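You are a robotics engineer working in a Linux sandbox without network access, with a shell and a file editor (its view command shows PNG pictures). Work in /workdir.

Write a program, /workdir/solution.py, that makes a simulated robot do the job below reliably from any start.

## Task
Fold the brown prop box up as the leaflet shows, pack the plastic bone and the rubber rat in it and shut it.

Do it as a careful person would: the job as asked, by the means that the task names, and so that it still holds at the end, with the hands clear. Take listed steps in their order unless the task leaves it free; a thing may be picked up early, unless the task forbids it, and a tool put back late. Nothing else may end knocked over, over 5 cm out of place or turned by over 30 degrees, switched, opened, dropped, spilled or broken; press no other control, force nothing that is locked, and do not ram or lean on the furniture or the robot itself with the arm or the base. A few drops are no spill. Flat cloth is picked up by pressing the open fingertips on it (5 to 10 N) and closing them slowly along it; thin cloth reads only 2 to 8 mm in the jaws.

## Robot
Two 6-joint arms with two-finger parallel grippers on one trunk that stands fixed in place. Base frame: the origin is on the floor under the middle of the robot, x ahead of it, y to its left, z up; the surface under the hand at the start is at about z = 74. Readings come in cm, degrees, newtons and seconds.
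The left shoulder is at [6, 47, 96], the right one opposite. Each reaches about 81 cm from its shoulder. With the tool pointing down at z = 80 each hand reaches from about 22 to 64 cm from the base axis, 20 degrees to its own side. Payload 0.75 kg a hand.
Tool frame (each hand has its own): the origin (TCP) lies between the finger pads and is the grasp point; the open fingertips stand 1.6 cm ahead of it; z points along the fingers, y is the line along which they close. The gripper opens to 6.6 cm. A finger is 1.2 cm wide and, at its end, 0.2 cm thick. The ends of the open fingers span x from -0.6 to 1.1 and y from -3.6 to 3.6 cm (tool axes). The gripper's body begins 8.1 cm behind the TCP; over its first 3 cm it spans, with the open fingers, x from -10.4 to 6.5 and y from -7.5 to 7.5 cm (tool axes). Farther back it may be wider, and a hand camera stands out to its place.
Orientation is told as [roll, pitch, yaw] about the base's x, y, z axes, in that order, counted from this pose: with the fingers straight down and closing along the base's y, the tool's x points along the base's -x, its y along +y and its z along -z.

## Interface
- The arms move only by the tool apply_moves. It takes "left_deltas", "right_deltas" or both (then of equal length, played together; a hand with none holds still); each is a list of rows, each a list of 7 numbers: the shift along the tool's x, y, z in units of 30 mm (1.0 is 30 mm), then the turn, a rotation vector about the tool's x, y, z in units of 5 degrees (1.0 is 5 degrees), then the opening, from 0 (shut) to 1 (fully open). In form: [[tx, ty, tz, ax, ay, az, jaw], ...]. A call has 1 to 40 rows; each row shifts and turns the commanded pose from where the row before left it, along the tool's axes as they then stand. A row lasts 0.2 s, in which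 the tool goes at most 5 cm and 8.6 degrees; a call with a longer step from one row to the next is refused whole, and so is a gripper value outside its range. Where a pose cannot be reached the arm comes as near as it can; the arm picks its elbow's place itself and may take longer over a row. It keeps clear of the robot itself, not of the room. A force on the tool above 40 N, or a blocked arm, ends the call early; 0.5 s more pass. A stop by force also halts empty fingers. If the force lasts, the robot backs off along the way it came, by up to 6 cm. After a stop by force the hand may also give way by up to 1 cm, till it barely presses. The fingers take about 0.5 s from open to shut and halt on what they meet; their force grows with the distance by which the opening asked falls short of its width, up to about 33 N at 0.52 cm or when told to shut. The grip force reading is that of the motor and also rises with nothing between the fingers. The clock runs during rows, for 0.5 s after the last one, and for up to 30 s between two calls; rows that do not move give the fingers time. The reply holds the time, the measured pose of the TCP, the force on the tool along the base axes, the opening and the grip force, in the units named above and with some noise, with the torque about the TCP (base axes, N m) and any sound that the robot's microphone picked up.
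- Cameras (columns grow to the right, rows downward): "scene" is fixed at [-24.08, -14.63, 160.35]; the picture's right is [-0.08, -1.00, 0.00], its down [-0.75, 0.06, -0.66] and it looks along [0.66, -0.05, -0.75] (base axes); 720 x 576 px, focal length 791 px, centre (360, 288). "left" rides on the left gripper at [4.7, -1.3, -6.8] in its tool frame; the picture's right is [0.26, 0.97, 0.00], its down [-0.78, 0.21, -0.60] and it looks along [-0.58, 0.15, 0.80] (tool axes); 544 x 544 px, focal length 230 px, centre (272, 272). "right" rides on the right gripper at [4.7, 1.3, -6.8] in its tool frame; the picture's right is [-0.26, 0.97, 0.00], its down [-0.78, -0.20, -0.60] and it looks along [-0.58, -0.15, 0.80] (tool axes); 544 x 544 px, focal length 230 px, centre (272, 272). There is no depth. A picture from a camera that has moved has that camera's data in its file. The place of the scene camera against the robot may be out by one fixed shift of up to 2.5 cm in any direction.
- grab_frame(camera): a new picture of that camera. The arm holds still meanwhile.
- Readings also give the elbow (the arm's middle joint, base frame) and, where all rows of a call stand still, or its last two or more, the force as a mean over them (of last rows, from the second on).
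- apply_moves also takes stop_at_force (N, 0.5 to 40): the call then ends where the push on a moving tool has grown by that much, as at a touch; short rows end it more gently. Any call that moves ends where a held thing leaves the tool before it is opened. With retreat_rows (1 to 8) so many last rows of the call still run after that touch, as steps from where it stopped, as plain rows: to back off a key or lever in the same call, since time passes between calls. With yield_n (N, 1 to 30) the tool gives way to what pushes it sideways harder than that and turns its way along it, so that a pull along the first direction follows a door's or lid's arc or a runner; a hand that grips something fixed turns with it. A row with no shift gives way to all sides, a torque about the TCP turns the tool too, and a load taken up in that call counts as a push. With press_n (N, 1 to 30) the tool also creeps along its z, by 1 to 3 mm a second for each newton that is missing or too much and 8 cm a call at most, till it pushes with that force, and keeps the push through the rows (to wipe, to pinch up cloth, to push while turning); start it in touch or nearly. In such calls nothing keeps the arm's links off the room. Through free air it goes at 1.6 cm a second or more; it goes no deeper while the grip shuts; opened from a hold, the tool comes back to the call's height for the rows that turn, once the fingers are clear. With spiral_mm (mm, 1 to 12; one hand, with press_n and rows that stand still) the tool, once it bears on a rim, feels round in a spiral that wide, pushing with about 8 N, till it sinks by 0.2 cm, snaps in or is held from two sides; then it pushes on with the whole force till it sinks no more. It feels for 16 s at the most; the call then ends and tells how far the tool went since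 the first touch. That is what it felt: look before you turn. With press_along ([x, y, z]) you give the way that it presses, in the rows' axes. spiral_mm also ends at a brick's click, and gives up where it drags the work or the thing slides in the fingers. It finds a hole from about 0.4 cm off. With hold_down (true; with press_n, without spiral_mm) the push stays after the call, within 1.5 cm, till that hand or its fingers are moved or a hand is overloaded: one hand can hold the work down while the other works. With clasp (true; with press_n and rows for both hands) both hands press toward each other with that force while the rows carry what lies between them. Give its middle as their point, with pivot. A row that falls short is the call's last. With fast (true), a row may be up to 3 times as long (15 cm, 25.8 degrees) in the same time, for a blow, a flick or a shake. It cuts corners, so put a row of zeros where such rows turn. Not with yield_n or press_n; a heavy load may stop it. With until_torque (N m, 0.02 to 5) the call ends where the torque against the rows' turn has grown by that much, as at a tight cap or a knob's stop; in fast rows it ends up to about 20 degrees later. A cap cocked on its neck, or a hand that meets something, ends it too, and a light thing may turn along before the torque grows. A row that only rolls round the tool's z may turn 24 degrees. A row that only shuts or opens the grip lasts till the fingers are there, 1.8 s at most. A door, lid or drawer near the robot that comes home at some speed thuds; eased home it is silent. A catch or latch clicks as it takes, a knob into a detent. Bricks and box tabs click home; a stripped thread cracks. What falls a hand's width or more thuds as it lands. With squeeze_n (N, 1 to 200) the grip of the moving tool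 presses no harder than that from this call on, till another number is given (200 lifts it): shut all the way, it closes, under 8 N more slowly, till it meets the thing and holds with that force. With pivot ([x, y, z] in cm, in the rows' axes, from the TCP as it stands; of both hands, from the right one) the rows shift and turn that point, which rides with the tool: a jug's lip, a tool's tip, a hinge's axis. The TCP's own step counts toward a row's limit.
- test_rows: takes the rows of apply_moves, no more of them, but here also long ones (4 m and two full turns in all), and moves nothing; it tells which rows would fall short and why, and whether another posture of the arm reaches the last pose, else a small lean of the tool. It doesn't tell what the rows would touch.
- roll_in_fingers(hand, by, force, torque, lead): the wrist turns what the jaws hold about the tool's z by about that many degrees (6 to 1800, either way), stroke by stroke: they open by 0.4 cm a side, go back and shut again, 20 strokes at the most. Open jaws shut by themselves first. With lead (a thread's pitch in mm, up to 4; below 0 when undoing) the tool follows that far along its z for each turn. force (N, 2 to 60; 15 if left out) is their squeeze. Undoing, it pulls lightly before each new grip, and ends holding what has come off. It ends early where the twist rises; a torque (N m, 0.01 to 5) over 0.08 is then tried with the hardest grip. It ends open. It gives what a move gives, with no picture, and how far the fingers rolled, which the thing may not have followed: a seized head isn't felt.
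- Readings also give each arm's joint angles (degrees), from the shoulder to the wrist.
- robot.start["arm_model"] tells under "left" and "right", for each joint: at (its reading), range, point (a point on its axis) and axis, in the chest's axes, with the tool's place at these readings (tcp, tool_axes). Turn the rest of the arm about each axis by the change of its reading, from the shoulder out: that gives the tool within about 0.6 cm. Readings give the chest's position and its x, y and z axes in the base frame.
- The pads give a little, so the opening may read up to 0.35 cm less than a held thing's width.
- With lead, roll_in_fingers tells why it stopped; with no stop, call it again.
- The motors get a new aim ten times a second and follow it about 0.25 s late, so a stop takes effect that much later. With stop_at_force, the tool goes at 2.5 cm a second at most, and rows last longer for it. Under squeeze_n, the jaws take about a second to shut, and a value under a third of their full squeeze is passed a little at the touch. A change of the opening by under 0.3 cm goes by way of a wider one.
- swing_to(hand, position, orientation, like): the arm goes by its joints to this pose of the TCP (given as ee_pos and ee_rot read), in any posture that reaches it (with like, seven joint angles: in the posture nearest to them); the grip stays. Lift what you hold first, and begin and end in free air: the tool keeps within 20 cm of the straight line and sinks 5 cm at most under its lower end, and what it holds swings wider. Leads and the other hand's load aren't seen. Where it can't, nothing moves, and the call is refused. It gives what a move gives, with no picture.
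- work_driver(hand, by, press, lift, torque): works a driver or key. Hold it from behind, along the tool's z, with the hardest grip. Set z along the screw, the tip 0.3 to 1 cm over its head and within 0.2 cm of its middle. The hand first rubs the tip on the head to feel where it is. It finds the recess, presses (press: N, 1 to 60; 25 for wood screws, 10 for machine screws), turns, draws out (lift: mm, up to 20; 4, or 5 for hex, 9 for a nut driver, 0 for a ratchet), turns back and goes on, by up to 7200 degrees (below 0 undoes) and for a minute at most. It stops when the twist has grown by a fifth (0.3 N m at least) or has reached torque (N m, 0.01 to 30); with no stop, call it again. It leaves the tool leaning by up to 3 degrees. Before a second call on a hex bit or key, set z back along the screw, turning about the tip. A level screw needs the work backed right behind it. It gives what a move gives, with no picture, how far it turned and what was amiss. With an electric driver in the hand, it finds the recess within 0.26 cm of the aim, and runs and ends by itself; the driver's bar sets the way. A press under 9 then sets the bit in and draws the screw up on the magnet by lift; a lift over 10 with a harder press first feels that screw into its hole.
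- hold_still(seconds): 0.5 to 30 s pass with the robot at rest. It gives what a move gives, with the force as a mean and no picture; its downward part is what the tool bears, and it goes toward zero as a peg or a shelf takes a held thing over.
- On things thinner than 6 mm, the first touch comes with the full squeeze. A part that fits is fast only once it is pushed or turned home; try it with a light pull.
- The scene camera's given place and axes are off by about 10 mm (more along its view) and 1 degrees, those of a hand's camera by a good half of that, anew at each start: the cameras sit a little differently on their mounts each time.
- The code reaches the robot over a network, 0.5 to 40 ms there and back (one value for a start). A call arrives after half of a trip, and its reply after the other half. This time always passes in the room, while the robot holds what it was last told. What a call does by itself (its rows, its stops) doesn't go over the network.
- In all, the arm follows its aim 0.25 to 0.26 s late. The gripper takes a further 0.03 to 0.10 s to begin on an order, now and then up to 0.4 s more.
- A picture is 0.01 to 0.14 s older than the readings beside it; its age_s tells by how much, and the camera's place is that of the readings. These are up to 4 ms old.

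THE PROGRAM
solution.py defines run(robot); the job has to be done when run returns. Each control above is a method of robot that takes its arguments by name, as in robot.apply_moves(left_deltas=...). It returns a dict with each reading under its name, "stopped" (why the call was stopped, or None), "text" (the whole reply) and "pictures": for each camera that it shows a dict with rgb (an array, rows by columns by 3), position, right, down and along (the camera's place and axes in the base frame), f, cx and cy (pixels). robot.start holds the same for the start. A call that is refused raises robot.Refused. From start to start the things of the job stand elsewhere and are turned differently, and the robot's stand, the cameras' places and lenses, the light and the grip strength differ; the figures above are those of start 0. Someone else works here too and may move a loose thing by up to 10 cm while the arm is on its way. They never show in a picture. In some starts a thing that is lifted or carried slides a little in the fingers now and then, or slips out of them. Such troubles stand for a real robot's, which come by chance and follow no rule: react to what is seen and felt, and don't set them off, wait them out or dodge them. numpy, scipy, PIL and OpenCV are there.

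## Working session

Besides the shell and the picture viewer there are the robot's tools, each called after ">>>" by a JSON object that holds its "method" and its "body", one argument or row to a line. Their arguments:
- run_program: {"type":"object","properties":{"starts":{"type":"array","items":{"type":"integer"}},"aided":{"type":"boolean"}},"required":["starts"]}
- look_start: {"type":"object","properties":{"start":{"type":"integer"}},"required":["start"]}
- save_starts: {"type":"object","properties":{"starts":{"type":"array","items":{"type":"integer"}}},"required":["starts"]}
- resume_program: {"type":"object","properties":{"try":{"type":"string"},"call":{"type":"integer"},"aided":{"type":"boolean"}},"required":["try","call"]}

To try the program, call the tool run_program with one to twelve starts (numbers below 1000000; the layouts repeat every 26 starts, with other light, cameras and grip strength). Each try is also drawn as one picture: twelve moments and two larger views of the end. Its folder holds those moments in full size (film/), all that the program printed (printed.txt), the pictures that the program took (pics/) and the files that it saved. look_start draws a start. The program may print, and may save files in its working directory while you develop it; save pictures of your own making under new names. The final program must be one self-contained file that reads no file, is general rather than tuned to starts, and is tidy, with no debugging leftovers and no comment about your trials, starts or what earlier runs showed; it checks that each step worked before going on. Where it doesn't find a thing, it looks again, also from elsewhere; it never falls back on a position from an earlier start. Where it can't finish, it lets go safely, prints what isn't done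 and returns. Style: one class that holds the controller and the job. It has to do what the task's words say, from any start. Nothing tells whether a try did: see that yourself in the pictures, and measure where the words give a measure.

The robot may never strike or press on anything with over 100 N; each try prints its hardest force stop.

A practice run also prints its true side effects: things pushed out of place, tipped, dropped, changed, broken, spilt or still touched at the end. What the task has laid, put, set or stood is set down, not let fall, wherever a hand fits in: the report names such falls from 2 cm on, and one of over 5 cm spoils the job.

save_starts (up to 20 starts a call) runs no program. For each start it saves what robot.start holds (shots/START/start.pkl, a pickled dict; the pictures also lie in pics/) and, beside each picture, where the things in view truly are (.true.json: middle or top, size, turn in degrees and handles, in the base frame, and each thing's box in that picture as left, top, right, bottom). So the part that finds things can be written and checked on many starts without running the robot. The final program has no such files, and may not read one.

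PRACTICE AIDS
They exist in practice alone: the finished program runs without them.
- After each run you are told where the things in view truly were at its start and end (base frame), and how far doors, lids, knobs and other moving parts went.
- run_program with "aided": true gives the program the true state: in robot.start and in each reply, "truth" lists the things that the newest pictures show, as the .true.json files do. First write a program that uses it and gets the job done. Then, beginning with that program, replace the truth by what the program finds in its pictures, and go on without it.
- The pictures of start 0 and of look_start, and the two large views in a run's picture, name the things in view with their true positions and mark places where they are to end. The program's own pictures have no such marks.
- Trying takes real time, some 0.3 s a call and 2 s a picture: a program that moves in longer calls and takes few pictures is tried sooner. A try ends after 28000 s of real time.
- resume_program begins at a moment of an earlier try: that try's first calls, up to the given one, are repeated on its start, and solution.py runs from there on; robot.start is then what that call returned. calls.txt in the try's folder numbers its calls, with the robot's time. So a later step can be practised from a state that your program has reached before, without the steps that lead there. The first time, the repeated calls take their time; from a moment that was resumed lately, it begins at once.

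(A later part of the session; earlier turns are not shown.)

```bash
cd /workdir; cat dev/fit0.py dev/est0.py dev/lib2.py dev/ops.py
```

```text
from model import *
from scipy.ndimage import map_coordinates
def flat_samples(step=.5):
    sil=[];cre=[]
    polys={n:np.array(v[3]) for n,v in PANELS.items()}
    for n,P in polys.items():
        for i in range(len(P)):
            a,b=P[i],P[(i+1)%len(P)]; L=np.linalg.norm(b-a); d=(b-a)/L; nr=A(d[1],-d[0])
            if L<.8: continue
            k=max(1,int(L/step))
            for s in (np.arange(k)+.5)/k:
                if min(s,1-s)*L<.25: continue
                p=a+s*(b-a)
                ins=lambda q:any(cv2.pointPolygonTest(Q.astype(np.float32),tuple(map(float,q)),False)>0 for Q in polys.values())
                if not any(ins(p+nr*e) for e in (.1,.4,.8)): sil.append([*p,*nr])
                elif ins(p+nr*.05) and n not in('wall top','inner wall') and (nr[0]+nr[1])>0 and abs(p[1]-13.56)>.1: cre.append([*p,*nr])
    return np.array(sil),np.array(cre)
SIL,CRE=flat_samples()
def feats(rgb):
    I=rgb.astype(np.float32)+4
    lum=I.mean(2); ref=np.percentile(lum,85)
    ch=np.log(cv2.GaussianBlur(I[...,0],(0,0),.8)/cv2.GaussianBlur(I[...,1],(0,0),.8))
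    dark=cv2.morphologyEx((lum<.36*ref).astype(np.uint8),cv2.MORPH_OPEN,np.ones((7,7),np.uint8))
    dark=cv2.dilate(dark,np.ones((7,7),np.uint8))
    return ch,np.log(lum),dark
def proj(P,R,c,f,cx,cy):
    Q=(P-c)@R.T; return Q[:,:2]/np.maximum(Q[:,2:],.5)*f+[cx-.5,cy-.5],Q
def fit(pic,R,c,sig=(1.2,4.),verbose=False):
    """R,c: camera in the box frame"""
    ch,lum,dark=feats(pic['rgb']); f,cx,cy=pic['f'],pic['cx'],pic['cy']; H,W=ch.shape
    R0,c0=R.copy(),c.copy()
    for it,(rng,sg) in enumerate([(40,14),(40,10),(30,7),(20,5),(14,3),(10,2),(8,1.3),(6,1),(6,1)]):
        rows=[]
        for kind,S in (('s',SIL),('c',CRE)):
            if kind=='c' and it<3: continue
            N=np.c_[S[:,2:],0*S[:,0]]
            P=np.c_[S[:,:2],0*S[:,0]+.3]
            if kind=='s': P[:,2]=np.where(((c-P)*N).sum(1)>0,0,.3)
            uv,Q=proj(P,R,c,f,cx,cy); T=np.cross(N,[0,0,1])
            t=proj(P+T*.05,R,c,f,cx,cy)[0]-uv; t/=np.linalg.norm(t,axis=1,keepdims=True)+1e-9
            n=np.c_[t[:,1],-t[:,0]]; dn=((proj(P+N*.05,R,c,f,cx,cy)[0]-uv)*n).sum(1)/.05; n*=np.sign(dn)[:,None]; sc=abs(dn)
            ok=(Q[:,2]>2)&(uv[:,0]>3)&(uv[:,0]<W-4)&(uv[:,1]>3)&(uv[:,1]<H-4)
            uv,Q,n,t,sc=uv[ok],Q[ok],n[ok],t[ok],sc[ok]
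            d=np.arange(-rng,rng+.1,.5)
            def prof(im,off):
                G=uv[:,None,None]+n[:,None,None]*(d[None,:,None,None]+np.reshape(off,(-1,1,1,1)))+t[:,None,None]*np.array([-2,0,2.])[None,None,:,None]
                return cv2.remap(im,G[...,0].reshape(len(uv),-1).astype(np.float32),G[...,1].reshape(len(uv),-1).astype(np.float32),cv2.INTER_LINEAR,borderMode=cv2.BORDER_REPLICATE).reshape(G.shape[:3]).mean(2)
            if len(uv)==0: continue
            bad=prof(dark.astype(np.float32),0)>.1
            if kind=='s':
                s=(prof(ch,-1)+prof(ch,-2)-prof(ch,1)-prof(ch,2))/2/.04
                if rng<10: s=(prof(ch,-1)-prof(ch,1))/.03
            else:
                w=np.maximum(sc*.35,1.5); lb=cv2.GaussianBlur(lum,(0,0),1.2)
                s=((prof(lb,w)+prof(lb,-w))/2-prof(lb,0)-.5*abs(prof(lb,w)-prof(lb,-w)))/.025
            s=np.where(bad,0,s).clip(0,None)
            pk=(s>=np.roll(s,1,1))&(s>np.roll(s,-1,1))&(s>1)
            sc_=np.where(pk,np.minimum(s,3)*np.exp(-d**2/2/(sg*2)**2),0)
            j=sc_.argmax(1); good=(sc_.max(1)>.1)&(j>0)&(j<len(d)-1); j=j.clip(1,len(d)-2); i=np.arange(len(j))
            a,b_,c_=s[i,j-1],s[i,j],s[i,j+1]; r=d[j]+.25*(a-c_)/np.minimum(a-2*b_+c_,-1e-6)
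            gq=np.c_[n*f/Q[:,2:],-(n*Q[:,:2]).sum(1)*f/Q[:,2]**2]@R   # d pixel / d point
            Pw=Q@R
            J=np.c_[-gq,-np.cross(Pw,gq)*np.pi/180]
            s0=sg*(1 if kind=='s' else np.maximum(1,sc*.12))
            w=1/(1+(r/s0)**2)**(1 if it<3 else 2)/s0**2*.3
            rows.append((J[good],r[good],w[good]))
        J,r,w=[np.concatenate(x) for x in zip(*rows)]
        x0=np.r_[c-c0,VR(R.T@R0)]; Pi=np.diag([1/sig[0]**2]*3+[1/sig[1]**2]*3)
        Hh=J.T@(J*w[:,None]); dx=np.linalg.solve(Hh+Pi,J.T@(w*r)-Pi@x0)
        c=c+dx[:3]; R=(RV(dx[3:])@R.T).T
    return R,c,Hh,(abs(r)<1.5).sum(),np.median(abs(r))
CAMP={'left':A(4.7,-1.3,-6.8),'right':A(4.7,1.3,-6.8)}
TIP=A(.25,0,1.6)
NA=30
ARM_SD=A(*[1,1,1,1.5,2.5,1.5],*[.5]*3,*[.6]*3,*[.08,.15,1,1],*[.3]*8,*[.15]*6)
def arm_true(h,q,x,want_j=False):
    p,R,ax,pt=fk(h,q); n=np.cross; up=unit(pt[2]-pt[1])
    ms=[(0.8,pt[1]+up*21,1),(0.32,(pt[2]+pt[3])/2,2),(0.41,pt[3]-ax[3]*4,3),(0.72,p-R[:,2]*11.5,5)]
    tau=A(*[sum(m*.0981*ax[j]@n(c-pt[j],[0,0,-1]) for m,c,k in ms if k>=j) for j in range(1,5)])-[8,3.4,0,0]
    p,R,ax,pt=fk(h,q+x[:6])
    scr=lambda ax,pt:np.vstack([n(ax,p-pt).T*np.pi/180,np.array(ax).T])
    Jq=scr(ax,pt)
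    Ja=scr(np.array([[1,0,0],[0,1,0],n(ax[0],ax[1]),up,n(up,ax[1]),n(ax[2],ax[3]),n(ax[3],ax[4]),n(ax[4],ax[5])]),pt[[0,0,1,2,2,2,3,3]])
    Jt=np.vstack([np.array([[1,0,0],[0,1,0],[0,0,1],up,ax[3],ax[1]]).T,np.zeros((3,6))])
    J=np.hstack([Jq,np.zeros((6,6)),Jq[:,1:5]*tau,Ja,Jt]); d=J[:,12:]@x[12:]
    return (p+d[:3],RV(d[3:])@R,J) if want_j else (p+d[:3],RV(d[3:])@R)
class Est:
    def __init__(s,o,yaw):
        s.x=np.zeros(2*NA+3); s.x[-3:]=[o[0],o[1],yaw]; s.P=np.diag(np.r_[ARM_SD,ARM_SD,.05,.05,.1]**2)
    def sl(s,h): return slice(0,NA) if h=='left' else slice(NA,2*NA)
    def box(s): return A(*s.x[-3:-1],74),RZ(s.x[-1])
    def camera(s,h,pic,read):
        x=s.x[s.sl(h)]; q=readq(h,read); p0,Rr=fk(h,q)[:2]; p,R,J=arm_true(h,q,x,True)
        Rc=np.array([pic['right'],pic['down'],pic['along']]).T
        c=p+R@(Rr.T@(pic['position']-p0)+x[6:9]); Rc=R@RV(x[9:12])@Rr.T@Rc
        u,_,vt=np.linalg.svd(Rc); Rc=u@vt
        J[:3]+=np.cross(J[3:].T,c-p).T*np.pi/180; J[:3,6:9]=R; J[3:,9:12]=R
        o,F=s.box(); G=np.zeros((6,len(s.x))); G[:,s.sl(h)]=J
        G[0,-3]=G[1,-2]=G[5,-1]=-1; G[:3,-1]=-np.cross([0,0,1],c-o)*np.pi/180
        return Rc.T@F,F.T@(c-o),np.kron(np.eye(2),F.T)@G
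    def update(s,h,pic,read):
        R,c,G=s.camera(h,pic,read); N=np.diag([.03**2]*3+[.07**2]*3)
        R1,c1,Hh,n,med=fit(pic,R,c)
        y=np.r_[c1-c,VR(R1.T@R)]
        if not n>80: return None
        Pi=np.diag([1/1.2**2]*3+[1/16]*3); C=np.linalg.inv(Hh+1e-3*np.eye(6)); y=C@(Hh+Pi)@y
        K=s.P@G.T@np.linalg.inv(G@s.P@G.T+C+N); s.x=s.x+K@y; s.P=s.P-K@G@s.P
        return n,y
def aim(z,y):
    z=unit(z); y=unit(y-z*(z@y)); return np.array([np.cross(y,z),y,z]).T
def lean(az,tilt): return A(np.sin(np.radians(tilt))*np.cos(np.radians(az)),np.sin(np.radians(tilt))*np.sin(np.radians(az)),-np.cos(np.radians(tilt)))
class Cal(Bot):
    def start_est(s):
        o,F=s.frame(); s.E=Est(o,s.T['brown prop box']['yaw']+180)
    def motor(s,h,p,R):
        x=s.E.x[s.E.sl(h)]; pm,Rm=p,R
        for i in range(3):
            q=ik(h,pm,Rm,s.q[h])
            if q is None: s.say('no ik',h,p); break
            pt,Rt=arm_true(h,q,x); pm=pm+p-pt; Rm=R@Rt.T@Rm
        return pm,Rm
    def true(s,h): return arm_true(h,readq(h,s.last),s.E.x[s.E.sl(h)])
    def W(s,h,pb,Rb,pt=TIP):
        o,F=s.E.box(); R=F@Rb; return s.motor(h,o+F@A(*pb)-R@pt,R)
    def where(s,h,pt=TIP):
        o,F=s.E.box(); p,R=s.true(h); return F.T@(p+R@pt-o)
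    def look(s,h):
        u=s.E.update(h,s.pic(h),s.last); s.say('look',h,u)
    def calibrate(s,h,n=7):
        o,F=s.E.box(); rng=np.random.default_rng(3); k=0
        while k<n:
            R=RV(rng.uniform(0,35)*unit([*rng.normal(size=2),0]))@rot([0,0,SG[h]*45+(k/(n-1)-.5)*200])
            look=R@A(-.35,0,.93)
            if look[2]>-.8: continue
            hgt=rng.uniform(8,14); tgt=o+F@A(rng.uniform(-8,4),rng.uniform(-10,12),0)
            p=tgt-look/abs(look[2])*hgt*.7; p[2]=74+hgt; q=ik(h,p,R)
            if margin(q)<8 or q[4]<25 or abs(q[3])>70 or q[2]<25 or p[0]<25: continue
            s.travel(h,p,R,jaw=1); s.look(h); k+=1
    def angles(s): return ' '.join(f"{''.join(w[0] for w in n.split())}={t['now']:.0f}" for n,t in s.T.items() if 'now' in t and abs(t['now'])>.5)+' box '+str(s.T['brown prop box']['centre'])+' '+str(s.T['brown prop box']['yaw'])+' t'+str(s.T['brown prop box']['tilt'])
    def store(s): pickle.dump(dict(x=s.E.x,P=s.E.P,cmd=s.cmd,q=s.q,jaw=s.jaw,T=s.T,calls=s.calls),open(f'state{s.calls}.pkl','wb'))
    def load(s,f):
        d=pickle.load(open(f,'rb')); s.E=Est([0,0],0); s.E.x,s.E.P,s.cmd,s.q,s.jaw,s.calls=d['x'],d['P'],d['cmd'],d['q'],d['jaw'],d['calls']; s.T={**d['T'],**s.T}
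    def to(s,h,pb,Rb,pt=TIP,fix=0,**kw):
        r=s.path(h,[s.W(h,pb,Rb,pt)],quiet=True,**kw)
        for i in range(fix):
            e=s.E.box()[1]@(A(*pb)-s.where(h,pt))
            if abs(e).max()<.07: break
            r=s.go(h,s.cmd[h][0]+e,quiet=True)
        s.say(f'#{s.calls}',h[0],'aim',A(*pb),'at',s.where(h,pt),'F',r[h+'_force'],s.angles())
        return r
def variant():
    d=os.path.dirname(os.getcwd()); n=os.path.basename(os.getcwd())
    return int(n.split('start')[1].split('_')[0])//26
def V(v,d=1): return '('+','.join(f'{x+0:.{d}f}' for x in np.round(v,d)+0.)+')'
KJ=A(1.4,4.2,5,.8,1.2,.17); FR=A(.15,1.14,.4,.15,.28,.17)
def grav(h,q):
    p,R,ax,pt=fk(h,q); up=unit(pt[2]-pt[1]); n=np.cross
    return sum(m*.0981*ax[1]@n(c-pt[1],[0,0,-1]) for m,c in [(0.8,pt[1]+up*21),(0.32,(pt[2]+pt[3])/2),(0.41,pt[3]-ax[3]*4),(0.72,p-R[:,2]*11.5)])
class Way:
    def __init__(s,p,R=None,F=(0,0,0),jaw=None,pt=None,n=None): s.p,s.R,s.F,s.jaw,s.pt,s.n=A(*p),R,A(*F),jaw,pt,n
class Ctl(Cal):
    def __init__(s,robot):
        super().__init__(robot)
        s.sg={h:np.zeros(6) for h in SG}; s.F={h:np.zeros(3) for h in SG}; s.pt={h:TIP for h in SG}; s.rec=[]; s.cap=39; s.low=1
    def aimed(s,h,q,sg,F):
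        p,R,ax,pt=fk(h,q); g=grav(h,q)-6.5
        fr=FR+[0,.1*g,0,0,0,0]
        if F.any():
            F0=np.linalg.solve(np.hstack([np.cross(ax,(p-pt)/100),ax]),sg*fr*KJ)[:3]
            k=next((k for k in np.arange(1,.3,-.04) if np.linalg.norm(F0+k*F)<s.cap),.3); F=F*k; s.low=min(s.low,k)
        return q+sg*fr-[0,.39+.22*g,.05,0,0,0]+np.cross(ax,(p+R@s.pt[h]-pt)/100)@F/KJ
    def row(s,h,q,sg,F,jaw):
        p,R=fk(h,s.aimed(h,q,sg,F))[:2]; p0,Ra=s.cmd[h]; d=Ra.T@(p-p0); w=VR(Ra.T@R)
        k=min(1,4.8/max(np.linalg.norm(d),1e-9),8.4/max(np.linalg.norm(w),1e-9)); d,w=d*k,w*k
        s.cmd[h]=(p0+Ra@d,Ra@RV(w))
        return [float(x) for x in (*d/3,*w/5,jaw)]
    def play(s,seq,learn=.5,tag='',pre=True,**kw):
        """seq: hand -> list of (q,F,jaw), equal lengths"""
        rows={h:[] for h in seq}
        for i in range(len(next(iter(seq.values())))):
            new={h:np.clip(s.sg[h]+(seq[h][i][0]-s.q[h])/.03,-1,1) for h in seq}
            if pre and any((abs(new[h]-s.sg[h])*FR).max()>.6 for h in seq):
                for h in seq: rows[h].append(s.row(h,s.q[h],new[h],s.F[h],s.jaw[h]))
            for h in seq:
                s.q[h],s.F[h],s.jaw[h]=seq[h][i]; s.sg[h]=new[h]
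                rows[h].append(s.row(h,s.q[h],s.sg[h],s.F[h],s.jaw[h]))
        for h in seq: rows[h].append(s.row(h,s.q[h],s.sg[h],s.F[h],s.jaw[h]))
        for i in range(0,len(rows[h]),40):
            r=s.r.apply_moves(**{h+'_deltas':rows[h][i:i+40] for h in seq},**kw); s.last=r; s.note(r); s.calls+=1
            if r['stopped']: break
        extra=[l for l in r['text'].split('\n') if l.split(':')[0].replace('left_','').replace('right_','') not in STD and 'allow a turn' not in l and 'stops so far' not in l]
        out=''
        for h in seq:
            p,R=s.meas(h); pd,Rd=fk(h,s.q[h])[:2]; o,F=s.E.box()
            e=p+R@s.pt[h]-pd-Rd@s.pt[h]
            out+=f" {h[0]} {V(s.where(h,s.pt[h]))} e{V(F.T@e)} F{V(F.T@r[h+'_force'],0)} w{r[h+'_grip_width']:.1f}"
            s.rec.append(dict(h=h,qc=ik(h,*s.cmd[h],s.q[h]),qm=readq(h,r),qd=s.q[h],sg=s.sg[h],F=r[h+'_force'],T=r[h+'_torque'],Fd=s.F[h],stop=r['stopped'],n=s.calls))
            if r['stopped'] or 'out of reach' in r['text']:
                s.cmd[h]=(p,R); s.q[h]=readq(h,r); s.F[h]=np.zeros(3); s.sg[h]=np.zeros(6)
            elif learn and not s.F[h].any():
                s.cmd[h]=(s.cmd[h][0]+learn*(p-pd),RV(learn*VR(R@Rd.T))@s.cmd[h][1])
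        extra=' '.join(extra).replace('stopped: ','').replace('the force on the tool passed its limit','F').replace(' hand','').replace('out of reach, approached as far as the arm can','OUT').split('(the readings')[0].split('; the commanded')[0]
        if tag!='-': s.say(f"#{s.calls} {tag}{out} |",s.angles(),extra[:90])
        elif extra: s.say(f"  !{s.calls}{out}",extra[:90])
        return r
    def solve(s,h,pb,Rb,pt,near):
        o,F=s.E.box(); R=F@Rb; p=o+F@A(*pb)-R@pt; x=s.E.x[s.E.sl(h)]; pm,Rm=p,R; q=near
        for i in range(3):
            q=ik(h,pm,Rm,near)
            if margin(q)<2: s.save(); raise RuntimeError(f'no reach {h} {pb} {q}')
            if i==2: return q
            pt_,Rt=arm_true(h,q,x); pm=pm+p-pt_; Rm=R@Rt.T@Rm
    def planned(s,h):
        o,F=s.E.box(); p,R=arm_true(h,s.q[h],s.E.x[s.E.sl(h)]); return F.T@(p+R@s.pt[h]-o),F.T@R
    def mv(s,step=2,turn=5,**kw):
        plans={h:kw.pop(h) for h in SG if h in kw}; plans={h:(v if isinstance(v,list) else [v]) for h,v in plans.items()}
        seq={h:[] for h in plans}; Fb=s.E.box()[1]; cur={}
        for h in plans:
            if plans[h][0].pt is not None: s.pt[h]=plans[h][0].pt
            cur[h]=(*s.planned(h),s.F[h],s.jaw[h],s.q[h])
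        for ws in zip(*plans.values()):
            n=1
            for h,w in zip(plans,ws):
                if w.R is None: w.R=cur[h][1]
                if w.jaw is None: w.jaw=cur[h][3]
                n=max(n,w.n or 1,np.linalg.norm(w.p-cur[h][0])/step,np.linalg.norm(VR(w.R@cur[h][1].T))/turn,np.linalg.norm(Fb@w.F-cur[h][2])/4)
            n=int(np.ceil(n-1e-3))
            for h,w in zip(plans,ws):
                p,R,F,j,q=cur[h]; rv=VR(w.R@R.T)
                for t in np.arange(1,n+1)/n:
                    q=s.solve(h,p+(w.p-p)*t,RV(rv*t)@R,s.pt[h],q); seq[h].append((q,F+(Fb@w.F-F)*t,j+(w.jaw-j)*t))
                cur[h]=(w.p,w.R,Fb@w.F,w.jaw,q)
        return s.play(seq,**kw)
    def swing(s,jaw=None,**kw):
        qs={h:kw.pop(h) for h in SG if h in kw}
        for h,w in qs.items():
            if isinstance(w,Way):
                if w.pt is not None: s.pt[h]=w.pt
                if w.jaw is not None: s.jaw[h]=w.jaw
                qs[h]=s.solve(h,w.p,w.R,s.pt[h],None)
        n=int(max(max(abs(q-s.q[h]).max()/6,np.linalg.norm(fk(h,q)[0]-fk(h,s.q[h])[0])/3.5,np.linalg.norm(VR(fk(h,q)[1].T@fk(h,s.q[h])[1]))/6.5) for h,q in qs.items()))+1
        return s.play({h:[(s.q[h]+(q-s.q[h])*t,np.zeros(3),s.jaw[h] if jaw is None else jaw) for t in np.arange(1,n+1)/n] for h,q in qs.items()},pre=False,**kw)
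    def travel(s,h,p,R,jaw=None): return s.swing(jaw=jaw,**{h:ik(h,p,R)})
    def ang(s,n): return s.T.get(n,{'now':0})['now']
    def wd(s,h): return s.last[h+'_grip_width']
    def shift(s):
        o,F=s.E.box(); return F.T@(A(*s.T['brown prop box']['centre'])-o)
    def angles(s,all=False):
        b=s.T['brown prop box']; o,F=s.E.box(); old=s.__dict__.setdefault('shown',{}); ch={n:t['now'] for n,t in s.T.items() if 'now' in t and abs(t['now']-(0 if all else old.get(n,0)))>2.5}; old.update(ch)
        return ' '.join(f"{''.join(w[0] for w in n.split())}={a:.0f}" for n,a in ch.items())+f" B{V((F.T@(A(*b['centre'])-o))[:2])}{(b['yaw']-s.E.x[-1])%360-180:.0f}"+(f" t{b['tilt']}" if b['tilt'] else '')
    def save(s): pickle.dump(s.log,open('log.pkl','wb')); pickle.dump(s.rec,open('rec.pkl','wb'))
    def wait(s,t): s.last=s.r.hold_still(seconds=t); s.calls+=1; s.note(s.last); s.say(f'#{s.calls} wait',t,s.angles())
    def sync(s):
        t=s.T['brown prop box']; s.E.x[-3:-1]=t['centre'][:2]; d=(t['yaw']-s.E.x[-1])%360-180; s.E.x[-1]+=d if abs(d)>.9 else 0
    def store(s): pickle.dump({k:getattr(s,k) for k in 'E cmd q jaw T calls sg F pt'.split()}|dict(E=(s.E.x,s.E.P)),open(f'state{s.calls}.pkl','wb'))
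    def load(s,f):
        d=pickle.load(open(f,'rb')); T={**d['T'],**s.T}; E=Est([0,0],0); E.x,E.P=d['E']; s.__dict__.update(d); s.E=E; s.T=T
PARK={'left':A(27,24,101),'right':A(28,-42,102)}
def begin(robot,n=5):
    b=Ctl(robot); b.start_est()
    for h,oth in (('left','right'),('right','left')):
        b.travel(oth,PARK[oth],rot([0,0,0])); b.calibrate(h,n)
    b.travel('right',PARK['right'],rot([0,0,0])); b.pic('scene'); b.store(); b.say('BEGIN')
    return b
BODY=np.array([(-10.4,2.5,-10.2),(-10.4,-2.5,-10.2),(6.5,2,-7),(6.5,-2,-7),(2,7.5,-8.1),(-2,7.5,-8.1),(2,-7.5,-8.1),(-2,-7.5,-8.1)])
UP=A(0,0,1); CORNER=A(1.1,0,1.7)
class Flap:
    def __init__(s,b,h,hinge,u,t,L,lam=22,cs=1):
        s.b,s.h,s.h0,s.u,s.t,s.L,s.lam,s.cs=b,h,A(*hinge,0),A(*u,0),A(*t,0),L,lam,cs
    def R(s,phi):
        f=np.radians(phi); c=s.u*np.cos(f)+UP*np.sin(f); l=np.radians(s.lam)
        z=(s.u*np.sin(f)-UP*np.cos(f))*np.cos(l)+s.t*np.sin(l); R=aim(z,c)
        return (R if s.cs*R[:,0]@s.t<0 else aim(z,-c)),c
    def way(s,ui,z,phi,w,cmd=None,F=0,n=None):
        R,c=s.R(phi)
        return Way(s.h0+s.u*ui+UP*z+c*w/2,R,F=(0,0,-F),jaw=np.clip((w if cmd is None else cmd)/6.59,0,1),pt=CORNER if s.cs>0 else A(-.6,0,1.7),n=n)
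    def width(s,ui,phi,al):
        a,f=np.radians([al,phi]); return (s.L*np.cos(a)-ui)*np.cos(f)+(s.L*np.sin(a)-.15)*np.sin(f)
    def stroke(s,ui,al0,phi0,phi1,F,bite):
        a=np.radians(al0); r0=A(s.L*np.cos(a)-ui,s.L*np.sin(a)-.15); f=np.radians(phi0); hgt=r0@[-np.sin(f),np.cos(f)]
        out=[]
        for phi in np.r_[phi0+3,np.linspace(phi0+7,phi1,int((phi1-phi0-7)/5)+2)]:
            al=np.arange(0,120,.5); f=np.radians(phi); hh=-(s.L*np.cos(np.radians(al))-ui)*np.sin(f)+(s.L*np.sin(np.radians(al))-.15)*np.cos(f)
            al=al[np.argmin(abs(hh-hgt)+(al>phi+80))]; w=s.width(ui,phi,al); out.append(s.way(ui,.3,phi,w,w-bite,F))
        return out,al,w
    def fold(s,sq=6,F=9,top=40,ui=-.55):
        b,h=s.b,s.h; mv=lambda w,**k:b.mv(**{h:w},**k); w0=s.L-ui; W=min(6.55,w0+1.3)
        b.swing(**{h:s.way(ui-.25,7,-4.5,W)}); mv(s.way(ui-.25,1.5,-4.5,W))
        mv([s.way(ui-.25,.4,-4.5,W,F=3,n=3),s.way(ui-.25,.4,-4.5,w0,F=3,n=3)],tag='touch')
        ui2=ui-.25
        mv([s.way(ui2,.3,-2.7,w0,F=F,n=2),s.way(ui2,.3,-2.7,w0,w0-.6,F,n=1),s.way(ui2,.3,-2.7,w0,w0-.6,F,n=3)],squeeze_n=sq,tag='bite')
        s.h0=s.h0+s.u*(ui2-ui)
        al=0; phi0=-2.7
        for k in range(2):
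            ws,al,w=s.stroke(ui,al,phi0,top,F,.6); mv(ws,tag=f'stroke{k} a{al:.0f} w{w:.1f}')
            al-=21; w=s.width(ui,0,al); phi0=0
            mv([s.way(ui,.3,top,W,F=F,n=3),s.way(ui,.3,0,W,F=F)],tag='back')
            if k==0: mv([s.way(ui,.3,0,w,w-.6,F,n=4),s.way(ui,.3,0,w,w-.6,F,n=3)],tag=f'rebite w{w:.1f}')
        mv([s.way(ui,.3,0,w,F=F,n=4),s.way(ui,.3,8,w/2,F=F/2,n=4),s.way(-.15,.5,0,.3,0,n=4),s.way(-.15,.5,0,.3,0,n=3)],squeeze_n=12,tag='pinch')
    def bend(s,phi,hold=0):
        b,h=s.b,s.h; mv=lambda w,**k:b.mv(**{h:w},**k)
        P=lambda f,w=.3,c=0,n=None:s.way(-.35*np.sin(np.radians(f))-w/2*np.cos(np.radians(f)),.15+.35*np.cos(np.radians(f))-w/2*np.sin(np.radians(f)),f,w,c,n=n)
        mv([P(0,n=5),P(0,n=2),P(phi/2),P(phi),P(phi,n=2)],learn=0,tag=f'bend{phi}')
        if hold: b.wait(hold)
        f=max(0,phi-20); mv([P(f),s.way(-2,1.5,0,4,n=5),s.way(-2,1.5,0,4,n=2)],learn=0,tag='let go')
    def leave(s): s.b.mv(**{s.h:s.way(-2,8,0,4)})
def begin_right(robot,n=6):
    b=Ctl(robot); b.start_est()
    b.travel('left',PARK['left'],rot([0,0,0])); b.calibrate('right',n)
    b.travel('right',PARK['right'],rot([0,0,0])); b.pic('scene'); b.store(); b.say('BEGIN')
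    return b
def score(b,h,ways):
    o,F=b.E.box(); m=99; near=None
    for w in ways:
        R=F@w.R; q=ik(h,o+F@w.p-R@(TIP if w.pt is None else w.pt),R,near)
        if q is None: return -99
        near=q; m=min(m,margin(q),q[4]-15,q[2]-22); B=o+F@w.p+(BODY-(TIP if w.pt is None else w.pt))@R.T
        m=min(m,6*np.maximum(B[:,0]-19,B[:,2]-86).min(),6*(B[:,2]-75).min())
    return m
def best_flap(b,h,hg,u,t,L,ss,lams):
    c=[Flap(b,h,A(*hg)+A(*t)*s,u,A(*t)*sg,L,lam,cs) for s in ss for sg in (1,-1) for lam in lams for cs in (1,-1)]
    sc=[score(b,h,[f.way(-.6,.3,p,6.5) for p in range(-5,41,9)]+[f.way(-2,8,0,4)]) for f in c]; f=c[int(np.argmax(sc))]
    b.say('FLAP',hg,f.h0,f.t,f.lam,f.cs,round(max(sc))); return f
```

```bash
cd /workdir; cat dev/ops3.py dev/ops4.py dev/ops5.py dev/e15.py dev/e16.py dev/e17.py dev/e18.py
```

```text
def cs_(a): a=np.radians(a); return A(np.cos(a),np.sin(a))
def M(b,h,w,**k): return b.mv(**{h:w},**{'tag':'-',**k})
def st(b,h): k,b.low=b.low,1; return f"F{V(b.E.box()[1].T@b.last[h+'_force'],0)}g{b.last[h+'_grip_force']:.0f}"+(f'k{k:.1f}' if k<1 else '')
def rest(b,t): b.last=b.r.hold_still(seconds=t); b.note(b.last); b.calls+=1
def gap(f,ui,phi,al,L=None):
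    """opening at which the outer finger touches the panel"""
    c=cs_(phi); up=cs_(phi+90); P=np.linspace(0,L or f.L,50)[:,None]*cs_(al)+.15*cs_(al-90)-[ui,.1]
    ok=P@up>min(0,(P@up).max()-.01); return (P[ok]@(c-.06*up)).max()
def over(f,ui,z=9,W=6.59):
    f.b.sync(); f.b.swing(**{f.h:f.way(ui,z,0,W)},tag='-'); f.b.pic(f.h); f.b.sync()
def seat(f,ui,al,W,F):
    M(f.b,f.h,[f.way(ui,f.L*cs_(al)[1]+1.5,1,W),f.way(ui,1.2,1,W)]); M(f.b,f.h,[f.way(ui,.2,1,W,F=3,n=3),f.way(ui,.2,0 if al>12 else -2.3,W,F=F,n=4)])
def lift(f,name,ui=-.8,sq=10,F=20,top=42,turn=3.5,goal=27,to=130,hold=0,tries=5):
    """friction strokes, then the jaws close on the panel"""
    b,h=f.b,f.h; out=f'lift {name}'
    for k in range(tries):
        b.sync(); al=b.ang(name); p0=0 if al>12 else -2.3; w0=f.width(ui,p0,al); W=min(6.59,w0+.9); c=w0-1.6
        seat(f,ui,al,W,F)
        M(b,h,[f.way(ui,.2,p0,w0,w0,F,n=3),f.way(ui,.2,p0,w0,c,F,n=1),f.way(ui,.2,p0,w0,c,F,n=5)],squeeze_n=sq,step=9); w1=b.wd(h)
        M(b,h,[f.way(ui,.2,p0+3,w0,c,F,n=3),f.way(ui,.2,top,w0-.3,c,F*.8)],turn=turn); a=b.ang(name); w=b.wd(h)
        out+=f' [{al:.0f} w{w1-w0:.1f},{w-w0:.1f} {a:.0f} d{b.shift()@f.u:.1f}{st(b,h)}]'
        if al>goal and a>top+22: break
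        M(b,h,[f.way(ui,.2,top,w,F=F*.8,n=1),f.way(ui,.2,top,W,F=F*.8,n=4),f.way(ui,.2,top/2,W,F=F/2),f.way(ui,1.2,top/2,W,n=3),f.way(ui,4,0,W)],learn=0)
    else: b.say(out); return False
    As=np.linspace(a,to,10); P=lambda a,phi=top,k=1,F=F*.8:f.way(ui,.2,phi,max(.3,gap(f,ui,phi,a)),max(0,gap(f,ui,phi,a)-.3*k),F)
    M(b,h,[P(x) for x in As],squeeze_n=30,learn=0); out+=f' shut {b.ang(name):.0f} d{b.shift()@f.u:.1f}{st(b,h)}'
    if hold: rest(b,hold)
    r=.6*(b.ang(name)-14); W=gap(f,ui,0,r)+1.2
    M(b,h,[P(x,np.interp(x,[r,95,to],[0,5,top]),0) for x in np.linspace(to,r,12)]+[f.way(ui,.2,0,W,F=F/2,n=3)],learn=0); M(b,h,[f.way(ui,1,0,W,n=3),f.way(ui,7,0,W)])
    b.say(f'#{b.calls}',out,'->',b.angles()); return True
def fold(f,name,ui,table,F=18,sq=30,hold=0,marks=2):
    """table: (panel angle, roll, force)"""
    b,h=f.b,f.h; b.sync(); a0=b.ang(name); W=min(6.59,gap(f,ui,0,a0)+1)
    seat(f,ui,a0,W,F)
    T=np.array([(a0,0,F)]+[t for t in table if t[0]>a0+4]); out=f'fold {name} {ui:.1f} {a0}:'
    def P(a,k=1):
        phi=np.interp(a,T[:,0],T[:,1]); w=min(6.59,gap(f,ui,phi,a)); return f.way(ui,.2,phi,w,max(0,w-.2*k),np.interp(a,T[:,0],T[:,2])*(1 if k else .8))
    As=np.linspace(a0,T[-1,0],int((T[-1,0]-a0)/5)+2)
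    for part in np.array_split(As,marks):
        r=M(b,h,[P(a) for a in part],squeeze_n=sq,learn=0); out+=f" {part[-1]:.0f}:{b.ang(name):.0f}{st(b,h)}d{b.shift()@f.u:.1f}z{b.where(h,f.way(0,0,0,0).pt)[2]-P(part[-1]).p[2]:.1f}"
        if r['stopped']: break
    if hold: rest(b,hold)
    M(b,h,[P(a,0) for a in As[::-2] if .6*(b.ang(name)-14)-3<a<=part[-1]]+[f.way(ui,.2,0,W,F=F/2,n=3)],learn=0); M(b,h,[f.way(ui,1,0,W,n=3),f.way(ui,7,0,W)])
    b.say(f'#{b.calls}',out,'->',b.angles())
SWEEP=np.array([(-50,34,10,0,6.55),(-15,45,9.5,-1.5,6.5),(15,53,8,-4,6.5),(45,67,7,-8,6.45),(75,85,8,-15,5.5),(105,104,9,-25,4.2),(125,112,10,-27,3),(140,123,12,-27,2.05),(150,128,13,-27,1.5)])
def ear_ways(sx,sy,flip):
    S=A(sx,sy,1); p=S*[8.15-2.2,8.33-4.33,0]
    def way(a,z=.2,F=0,n=None):
        az,roll,ln,w=[np.interp(a,SWEEP[:,0],SWEEP[:,i]) for i in range(1,5)]
        c,l,up=(RZ(az)@RY(-roll)@RX(ln)).T*S
        return Way(p+UP*(z+.6*abs(l[2]))+c*w/2,aim(-up,c*flip),F=(0,0,-F),jaw=w/6.59,pt=A(.25,0,1.65),n=n)
    return way
def sweep(b,h,sx,sy,name,F=14,end=140,hold=0):
    b.sync(); As=np.r_[-50,np.arange(-15,end,7.5),end]
    sc,w=max([(score(b,h,[w(-50,8)]+[w(a) for a in As[::3]]),w) for fl in(1,-1) for w in [ear_ways(sx,sy,fl)]],key=lambda x:x[0])
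    b.swing(**{h:w(-50,9)},tag='-'); b.pic(h); b.sync(); out=f'sweep {name} {sc:.0f}'
    M(b,h,[w(-50,6),w(-50,1.2)]); M(b,h,[w(-50,F=3,n=3),w(-50,F=F,n=3)])
    for part in np.array_split(As,3):
        M(b,h,[w(a,F=F) for a in part],squeeze_n=25,learn=0); out+=f" {part[-1]:.0f}:{b.ang(name):.0f}{st(b,h)}{b.angles().split(' B')[1]}"
    if hold: rest(b,hold)
    M(b,h,[w(a,F=F*.7) for a in As[::-2] if a>60],learn=0); M(b,h,[w(60,1,n=4),w(60,8)])
    b.say(f'#{b.calls}',out,'->',b.ang(name),b.angles())
def shove(b,h,p,d,F=7):
    """drag the blank by a fingertip at p (box frame) by d (base frame)"""
    b.sync(); o,Fb=b.E.box(); p=A(*p,0); d=Fb.T@A(*d,0); c=[]
    for az in range(0,360,30):
        for tilt in(8,20,32):
            v=Fb.T@unit([*(o+Fb@p-shoulder(h))[:2],0]); R=aim(v*np.sin(np.radians(tilt))-UP*np.cos(np.radians(tilt)),A(*cs_(az),0))
            W=lambda q,z,F=0,n=None,R=R:Way(q+UP*z,R,F=(0,0,-F),jaw=0,pt=A(.25+.8*np.sign(R[2,0]*-1)*(abs(R[2,0])>.05),0,1.68),n=n)
            c.append((min(15,score(b,h,[W(p,8),W(p,0),W(p+d,0),W(p+d,8)]))-tilt*.1-abs(R[2,0])*5,W))
    sc,W=max(c,key=lambda x:x[0]); b.swing(**{h:W(p,8)},tag='-'); M(b,h,W(p,1.2)); M(b,h,[W(p,.2,3,3),W(p,.2,F,2),W(p+d,.2,F)],step=1.2); M(b,h,[W(p+d,1,n=3),W(p+d,8)])
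    b.say(f'#{b.calls} shove {V(p)} {V(d)} {sc:.0f}',b.angles()); b.sync()
def place(b,x,y,p=(0,0)): shove(b,'right',p,A(x,y)-b.T['brown prop box']['centre'][:2])
def grid(n):
    P=np.array(PANELS[n][3]); G=np.mgrid[P[:,0].min():P[:,0].max():.15,P[:,1].min():P[:,1].max():.15].reshape(2,-1).T
    G=G[[cv2.pointPolygonTest(P.astype(np.float32),tuple(map(float,g)),False)>=0 for g in G]]
    G=np.vstack([G]+[np.linspace(P[i-1],P[i],60) for i in range(len(P))]); return np.vstack([np.c_[G,0*G[:,0]+z] for z in(-.15,.15)])
GRID={n:grid(n) for n in PANELS}
def cloud(names,ang):
    T=panel_frames(ang); return np.vstack([GRID[n]@T[n][0].T+T[n][1] for n in names])
def touch(P,c,up,pts):
    Q=(pts-P)@np.array([np.cross(up,c),c,up]).T; out=np.maximum(-Q[:,2],abs(Q[:,0])-.6-.39*Q[:,2]).clip(0,None)
    return (Q[:,1]-.07*Q[:,2]-4*out).max()
def ear_way(sx,sy,nm,rho,th,flip,lam,D,roll=4.5):
    S=A(sx,sy,1); P=A(8.15,8.33,0)+rho*A(*cs_(90+th),0); D=np.array(D)
    def way(e,z=.2,F=0,n=None,extra=0):
        az=e+np.interp(e,D[:,0],D[:,1]); w=5
        for i in range(2):
            c,lf,up=(RZ(az)@RY(-max(roll,np.degrees(.25/max(w,2))))@RX(-lam)).T*S
            w=touch(S*P+UP*(.3+.6*abs(lf[2])),c,up,cloud([nm],{nm:e,nm.split()[0]+' side':88}))
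        w=np.clip(w+extra,0,6.59)
        return Way(S*P+UP*(z+.6*abs(lf[2]))+c*w/2,aim(-up,c*flip),F=(0,0,-F),jaw=w/6.59,pt=A(.25,0,1.65),n=n)
    return way
STG=[dict(rho=4.8,th=80,D=[(0,25),(70,8)],lam=(0,10,-10,20)),dict(rho=4.6,th=152,D=[(33,22),(60,32),(100,25),(145,5)],lam=(20,10,27))]
def ear(b,h,sx,sy,F=9,hold=5,stg=STG,ends=(74,148),marks=3):
    b.sync(); nm='left' if sx>0 else 'right'; name=f"{nm} {'front' if sy>0 else 'back'} ear"; e0=b.ang(name); X=3
    plans=[]
    for fl in(1,-1):
        p=[]
        for g,(a,c) in zip(stg,((0,ends[0]),(33,ends[1]))):
            p.append(max([(min(10,score(b,h,[w(a,6,extra=X)]+[w(x) for x in np.linspace(a,c,5)]))-i*.5,w) for i,lam in enumerate(g['lam']) for w in [ear_way(sx,sy,name,g['rho'],g['th'],fl,lam,g['D'])]],key=lambda x:x[0]))
        plans.append((min(x[0] for x in p),[x[1] for x in p]))
    sc,ws=max(plans,key=lambda x:x[0]); w=ws[0]
    b.swing(**{h:w(e0,9,extra=X)},tag='-'); b.pic(h); b.sync(); out=f'ear {name} {sc:.0f}'
    M(b,h,[w(e0,6,extra=X),w(e0,1.2,extra=X)])
    for w,e1 in zip(ws,ends):
        e0=b.ang(name); out+=f' | {e0:.0f}'
        M(b,h,[w(e0,1.2,extra=X),w(e0,F=3,n=3,extra=X),w(e0,F=F,n=3,extra=X)])
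        for part in np.array_split(np.linspace(e0,e1,int((e1-e0)/6)),marks):
            M(b,h,[w(a,F=F) for a in part],squeeze_n=15,learn=0); out+=f" {part[-1]:.0f}:{b.ang(name):.0f}/{b.ang(nm+' side'):.0f}{st(b,h)[-7:].split(')')[-1]}{b.angles().split(' B')[1]}"
        if hold and e1>100: rest(b,hold)
        r=.6*(e1-14)-4
        M(b,h,[w(a,F=F*.7) for a in np.linspace(e1,r,5)]+[w(r,F=F/2,extra=1,n=2),w(r,1.2,n=3,extra=1)],learn=0); b.sync()
    M(b,h,w(r,8,extra=1))
    b.say(f'#{b.calls}',out,'->',b.ang(name),b.angles())
_ang=Ctl.ang
Ctl.ang=lambda s,n:_ang(s,'wall top')+_ang(s,'inner wall') if n=='roll' else _ang(s,n)
def curl(b,fold2=True):
    f=best_flap(b,'right',(0,13.9),(0,1),(1,0),4.92,(0,),(0,6)); over(f,-1)
    if not lift(f,'roll',ui=-1.1,sq=9,F=18,hold=5,goal=17): return False
    if fold2: fold(f,'roll',max(-4.3,4.9*cs_(b.ang('roll'))[0]-5.9),[(85,5,12),(100,25,12),(120,36,14),(140,36,14),(153,32,14)],F=12,hold=5,marks=3)
SPH=np.array([(0,y,-9.8,2.2) for y in(-5.8,-3,0,3,5.8)]+[(-9,0,-13,3.3),(-4.5,0,-13,2.5),(4.9,0,-8.4,2.1),(0,0,-14,3.8),(0,0,-20,4.5),(0,0,-5,2.6)])
def sph(w): return w.p+(SPH[:,:3]-(TIP if w.pt is None else w.pt))@w.R.T
def apart(w,ws): return min((np.linalg.norm(sph(w)[:,None]-sph(x),axis=2)-SPH[:,3]-SPH[:,3:]).min() for x in ws)
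def stretch(b,h,ws):
    o,F=b.E.box(); return max(np.linalg.norm(o+F@sph(w)[9]-shoulder(h)) for w in ws)
def holder(b,h,p,others,tilts=(8,15,22),zc=6):
    p=A(*p); c=[]
    for tilt in tilts:
      for az in range(0,360,30):
        v=A(*cs_(az),0)
        for yaw in range(0,360,30):
            R=aim(v*np.sin(np.radians(tilt))-UP*np.cos(np.radians(tilt)),A(*cs_(yaw),0))
            W=lambda z,F=(0,0,0),n=None,d=(0,0,0),R=R:Way(p+UP*z+d,R,F=F,jaw=0,pt=A(.25-.6*np.clip(R[2,0]*8,-1,1),0,1.68),n=n)
            m=min(3,apart(W(0),others),(sph(W(0))[:-1,2]-SPH[:-1,3]).min()-zc+1,(53-stretch(b,h,[W(0)]))/2)
            c.append((m-tilt*.01,W))
    c=sorted(c,key=lambda x:-x[0])[:60]; m,W=max([(min(m,score(b,h,[W(9),W(0)])/4),W) for m,W in c],key=lambda x:x[0]); b.say('holder',round(m,1)); return W
def hold(b,h,W,F):
    b.swing(**{h:W(11)},tag='-'); M(b,h,W(1.2)); M(b,h,[W(.2,(0,0,-3),3),W(.2,(0,0,-F),4)],tag='hold')
def unhold(b,h,W): M(b,h,[W(.2,n=4),W(1.5,n=3),W(11)])
def roll(b,k=.9,FH=22,ph=50,X0=0):
    b.sync(); h='left'; t0=b.ang('roll')
    def mk(fl,lam):
        def way(y,z,phi,w=6.59,cmd=None,F=(0,0),n=None):
            c=A(0,-cs_(phi)[0],cs_(phi)[1]); up=A(0,cs_(phi)[1],cs_(phi)[0]); l=lam*np.interp(phi,[15,ph],[1,.2]); up=up*cs_(l)[0]-A(cs_(l)[1],0,0)
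            return Way(A(X0,y,z)+c*w/2,aim(-up,c*fl),F=(0,*F),jaw=np.clip((w if cmd is None else cmd)/6.59,0,1),pt=A(.25,0,1.65),n=n)
        return way
    KEY=lambda w:[w(21,5,ph),w(15,.3,ph),w(8.8,3,ph),w(8.8,2,0,1),w(8.8,9,0,3)]
    sc,w=max([(min(8,score(b,h,KEY(w)),2*(55-stretch(b,h,KEY(w))))-lam*.1-3*(w(9,2,0).R[0,0]<0),w) for fl in(1,-1) for lam in(0,8,16,24) for w in[mk(fl,lam)]],key=lambda x:x[0])
    W=holder(b,'right',(0,-3,0),KEY(w)); hold(b,'right',W,FH); b.sync()
    def on(f,a,**kw):
        p=A(8.67,.15)+a*cs_(f)+.15*cs_(f-90); Mo=k*min(f,14+.4*(f-14)); return w(p[0],max(p[1],.25),ph,F=Mo/a*cs_(f+90)+[-2*(f<30),0],**kw)
    b.swing(left=w(21,9,ph),tag=f'roll {sc:.0f}'); b.pic(h); b.sync()
    M(b,h,[w(21,5,ph),w(16.5,1,ph)]); M(b,h,[w(15.5,.2,ph,F=(0,-3),n=3),w(14,.2,ph,F=(-1,-3),n=3),w(13.4,.25,ph,F=(-3,0),n=3)],tag='plough')
    for fs in((10,20,30),(45,60),(75,85,92)): M(b,h,[on(f,np.interp(f,[0,30,90],[4.6,4,3.6]),n=2) for f in fs],tag=f'f{fs[-1]}')
    d=b.shift(); out=[]
    def vee(t,z,l,sq=0):
        T=panel_frames({'front wall':90,'wall top':t/2,'inner wall':t/2})['inner wall']; q=(T[0]@[0,14.24+l,-.15]+T[1])[1:]-[8.82,z]
        phi=max(0,np.degrees(np.arctan2(q[1],-q[0]))); ww=min(6.59,np.hypot(*q) if phi>0 else -q[0])
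        return w(8.82+d[1],z,phi,ww,ww-sq,F=(-k*np.interp(t,[100,150],[11,4]),-np.interp(t,[100,150],[0,4])),n=2)
    M(b,h,[vee(t,3.4,3.2) for t in(t0-5,t0+10,100,110)],squeeze_n=33,tag='vee110')
    M(b,h,[vee(t,np.interp(t,[110,150],[3.4,2.2]),3.2) for t in(120,130,140,150)],tag='vee150')
    M(b,h,[vee(t,2.2,3.2,s) for t,s in((160,.1),(170,.2),(180,.5),(180,1),(180,1))],tag='vee180')
    rest(b,3)
    M(b,h,[w(8.82+d[1],2.2,0,1,0,n=3),w(9.6+d[1],2.2,0,3,n=4),w(9.6+d[1],9,0,3)],tag='open'); b.swing(left=w(14,14,20,3),tag='-'); unhold(b,'right',W); b.say(b.angles(True))

def wing(b,name,hg,u,L,top=172,hold=6):
    f=best_flap(b,'right',hg,u,(u[1],u[0]),L,(0,),(0,8,16)); over(f,-1)
    if not lift(f,name,ui=-.8,sq=8,F=16,hold=0,goal=22): return False
    fold(f,name,max(-4.3,L*cs_(b.ang(name))[0]-5.9),[(85,8,12),(100,26,12),(125,36,12),(150,35,12),(top,24,12)],F=12,hold=hold,marks=2)
def wings(b):
    wing(b,'left lid wing',(7.7,-23.3),(1,0),3.98,166); wing(b,'lid flap',(0,-29.7),(0,-1),3.95,174,10); wing(b,'right lid wing',(-7.7,-23.3),(-1,0),3.98,166)
def wall(b,sx,nm,v):
    h='right'; lam=10; nm+=' side'; F=[20,16,23,13][v]
    f=best_flap(b,h,(sx*8.15,0),(sx,0),(0,1),4.9,(0,),(lam,)); over(f,-1)
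    if not lift(f,nm,sq=[10,9,11,8][v],F=F,hold=5,ui=[-.8,-1.2,-1.2,-.8][v]): return False
    T=[(85,5,14),(100,25,14),(120,36,16),(140,36,18),(153,32,20)]
    for k in range(2):
        if b.ang(nm)<86: fold(f,nm,max(-4.8,4.9*cs_(b.ang(nm))[0]-5.9),T,F=14,hold=8,marks=3)
    return b.ang(nm)>80
def run(robot):
    b=begin_right(robot); v=variant()%4
    try:
        place(b,42,-21)
        ok=[wall(b,1,'left',v),wall(b,-1,'right',v)]; b.pic('scene'); b.store()
        for sx,nm,o in ((1,'left',ok[0]),(-1,'right',ok[1])):
            if o:
                for sy,n in((-1,'back'),(1,'front')): sweep(b,'right',sx,sy,f'{nm} {n} ear',hold=4,F=[14,10,14,7][v])
    except RuntimeError as e: b.say(e)
    b.travel('right',PARK['right'],rot([0,0,0])); b.pic('scene'); b.store(); b.save()
def run(robot):
    b=Ctl(robot); b.start_est()
    b.swing(left=ik('left',A(30,34,102),rot([0,0,0])),right=ik('right',A(28,-42,102),rot([0,0,0])))
    Rl=RZ(-75)@RY(-25)@rot([0,0,0]); b.swing(left=ik('left',A(33,5,91),Rl),jaw=1)
    for yaw,j in((10,1),(100,1),(100,0),(10,0)):
        b.swing(right=ik('right',A(38,-14,84),rot([0,0,yaw])),jaw=j); b.last=robot.hold_still(seconds=1); b.pic('left'); b.pic('scene')
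    b.save()
def run(robot):
    b=Ctl(robot); b.load('/workdir/runs/020_start15/state107.pkl'); b.say('BEGIN'); b.cap=41
    try:
        place(b,41,-24)
        for sx,sy in((1,-1),(-1,-1),(-1,1),(1,1)): ear(b,'right',sx,sy)
    except RuntimeError as e: b.say(e)
    b.travel('right',PARK['right'],rot([0,0,0])); b.pic('scene'); b.store(); b.save()
def run(robot):
    b=Ctl(robot); b.start_est(); b.travel('left',A(24,34,102),rot([0,0,0])); b.travel('left',PARK['left'],rot([0,0,-90])); b.calibrate('right',3)
    place(b,38,-13); b.travel('right',PARK['right'],rot([0,0,0])); b.pic('scene'); b.sync(); b.E.P[-3:,:]=0; b.E.P[:,-3:]=0; b.E.P[-3:,-3:]=np.diag([.05,.05,.3])**2
    h='left'; o,F=b.E.box(); rng=np.random.default_rng(3); k=0
    while k<9:
        R=RV(rng.uniform(0,50)*unit([*rng.normal(size=2),0]))@rot([0,0,rng.uniform(-200,-60)]); look=R@A(-.35,0,.93)
        if look[2]>-.7: continue
        hgt=rng.uniform(8,13); p=o+F@A(rng.uniform(-8,4),rng.uniform(4,14),0)-look/abs(look[2])*hgt*.7; p[2]=74+hgt; q=ik(h,p,R)
        if margin(q)<8 or q[4]<20 or abs(q[3])>90 or q[2]<52 or p[0]<27 or fk(h,q)[3][3][0]>38: continue
        b.travel(h,p,R,jaw=1); b.look(h); k+=1
    b.travel('left',PARK['left'],rot([0,0,-90])); b.store(); b.save()
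```

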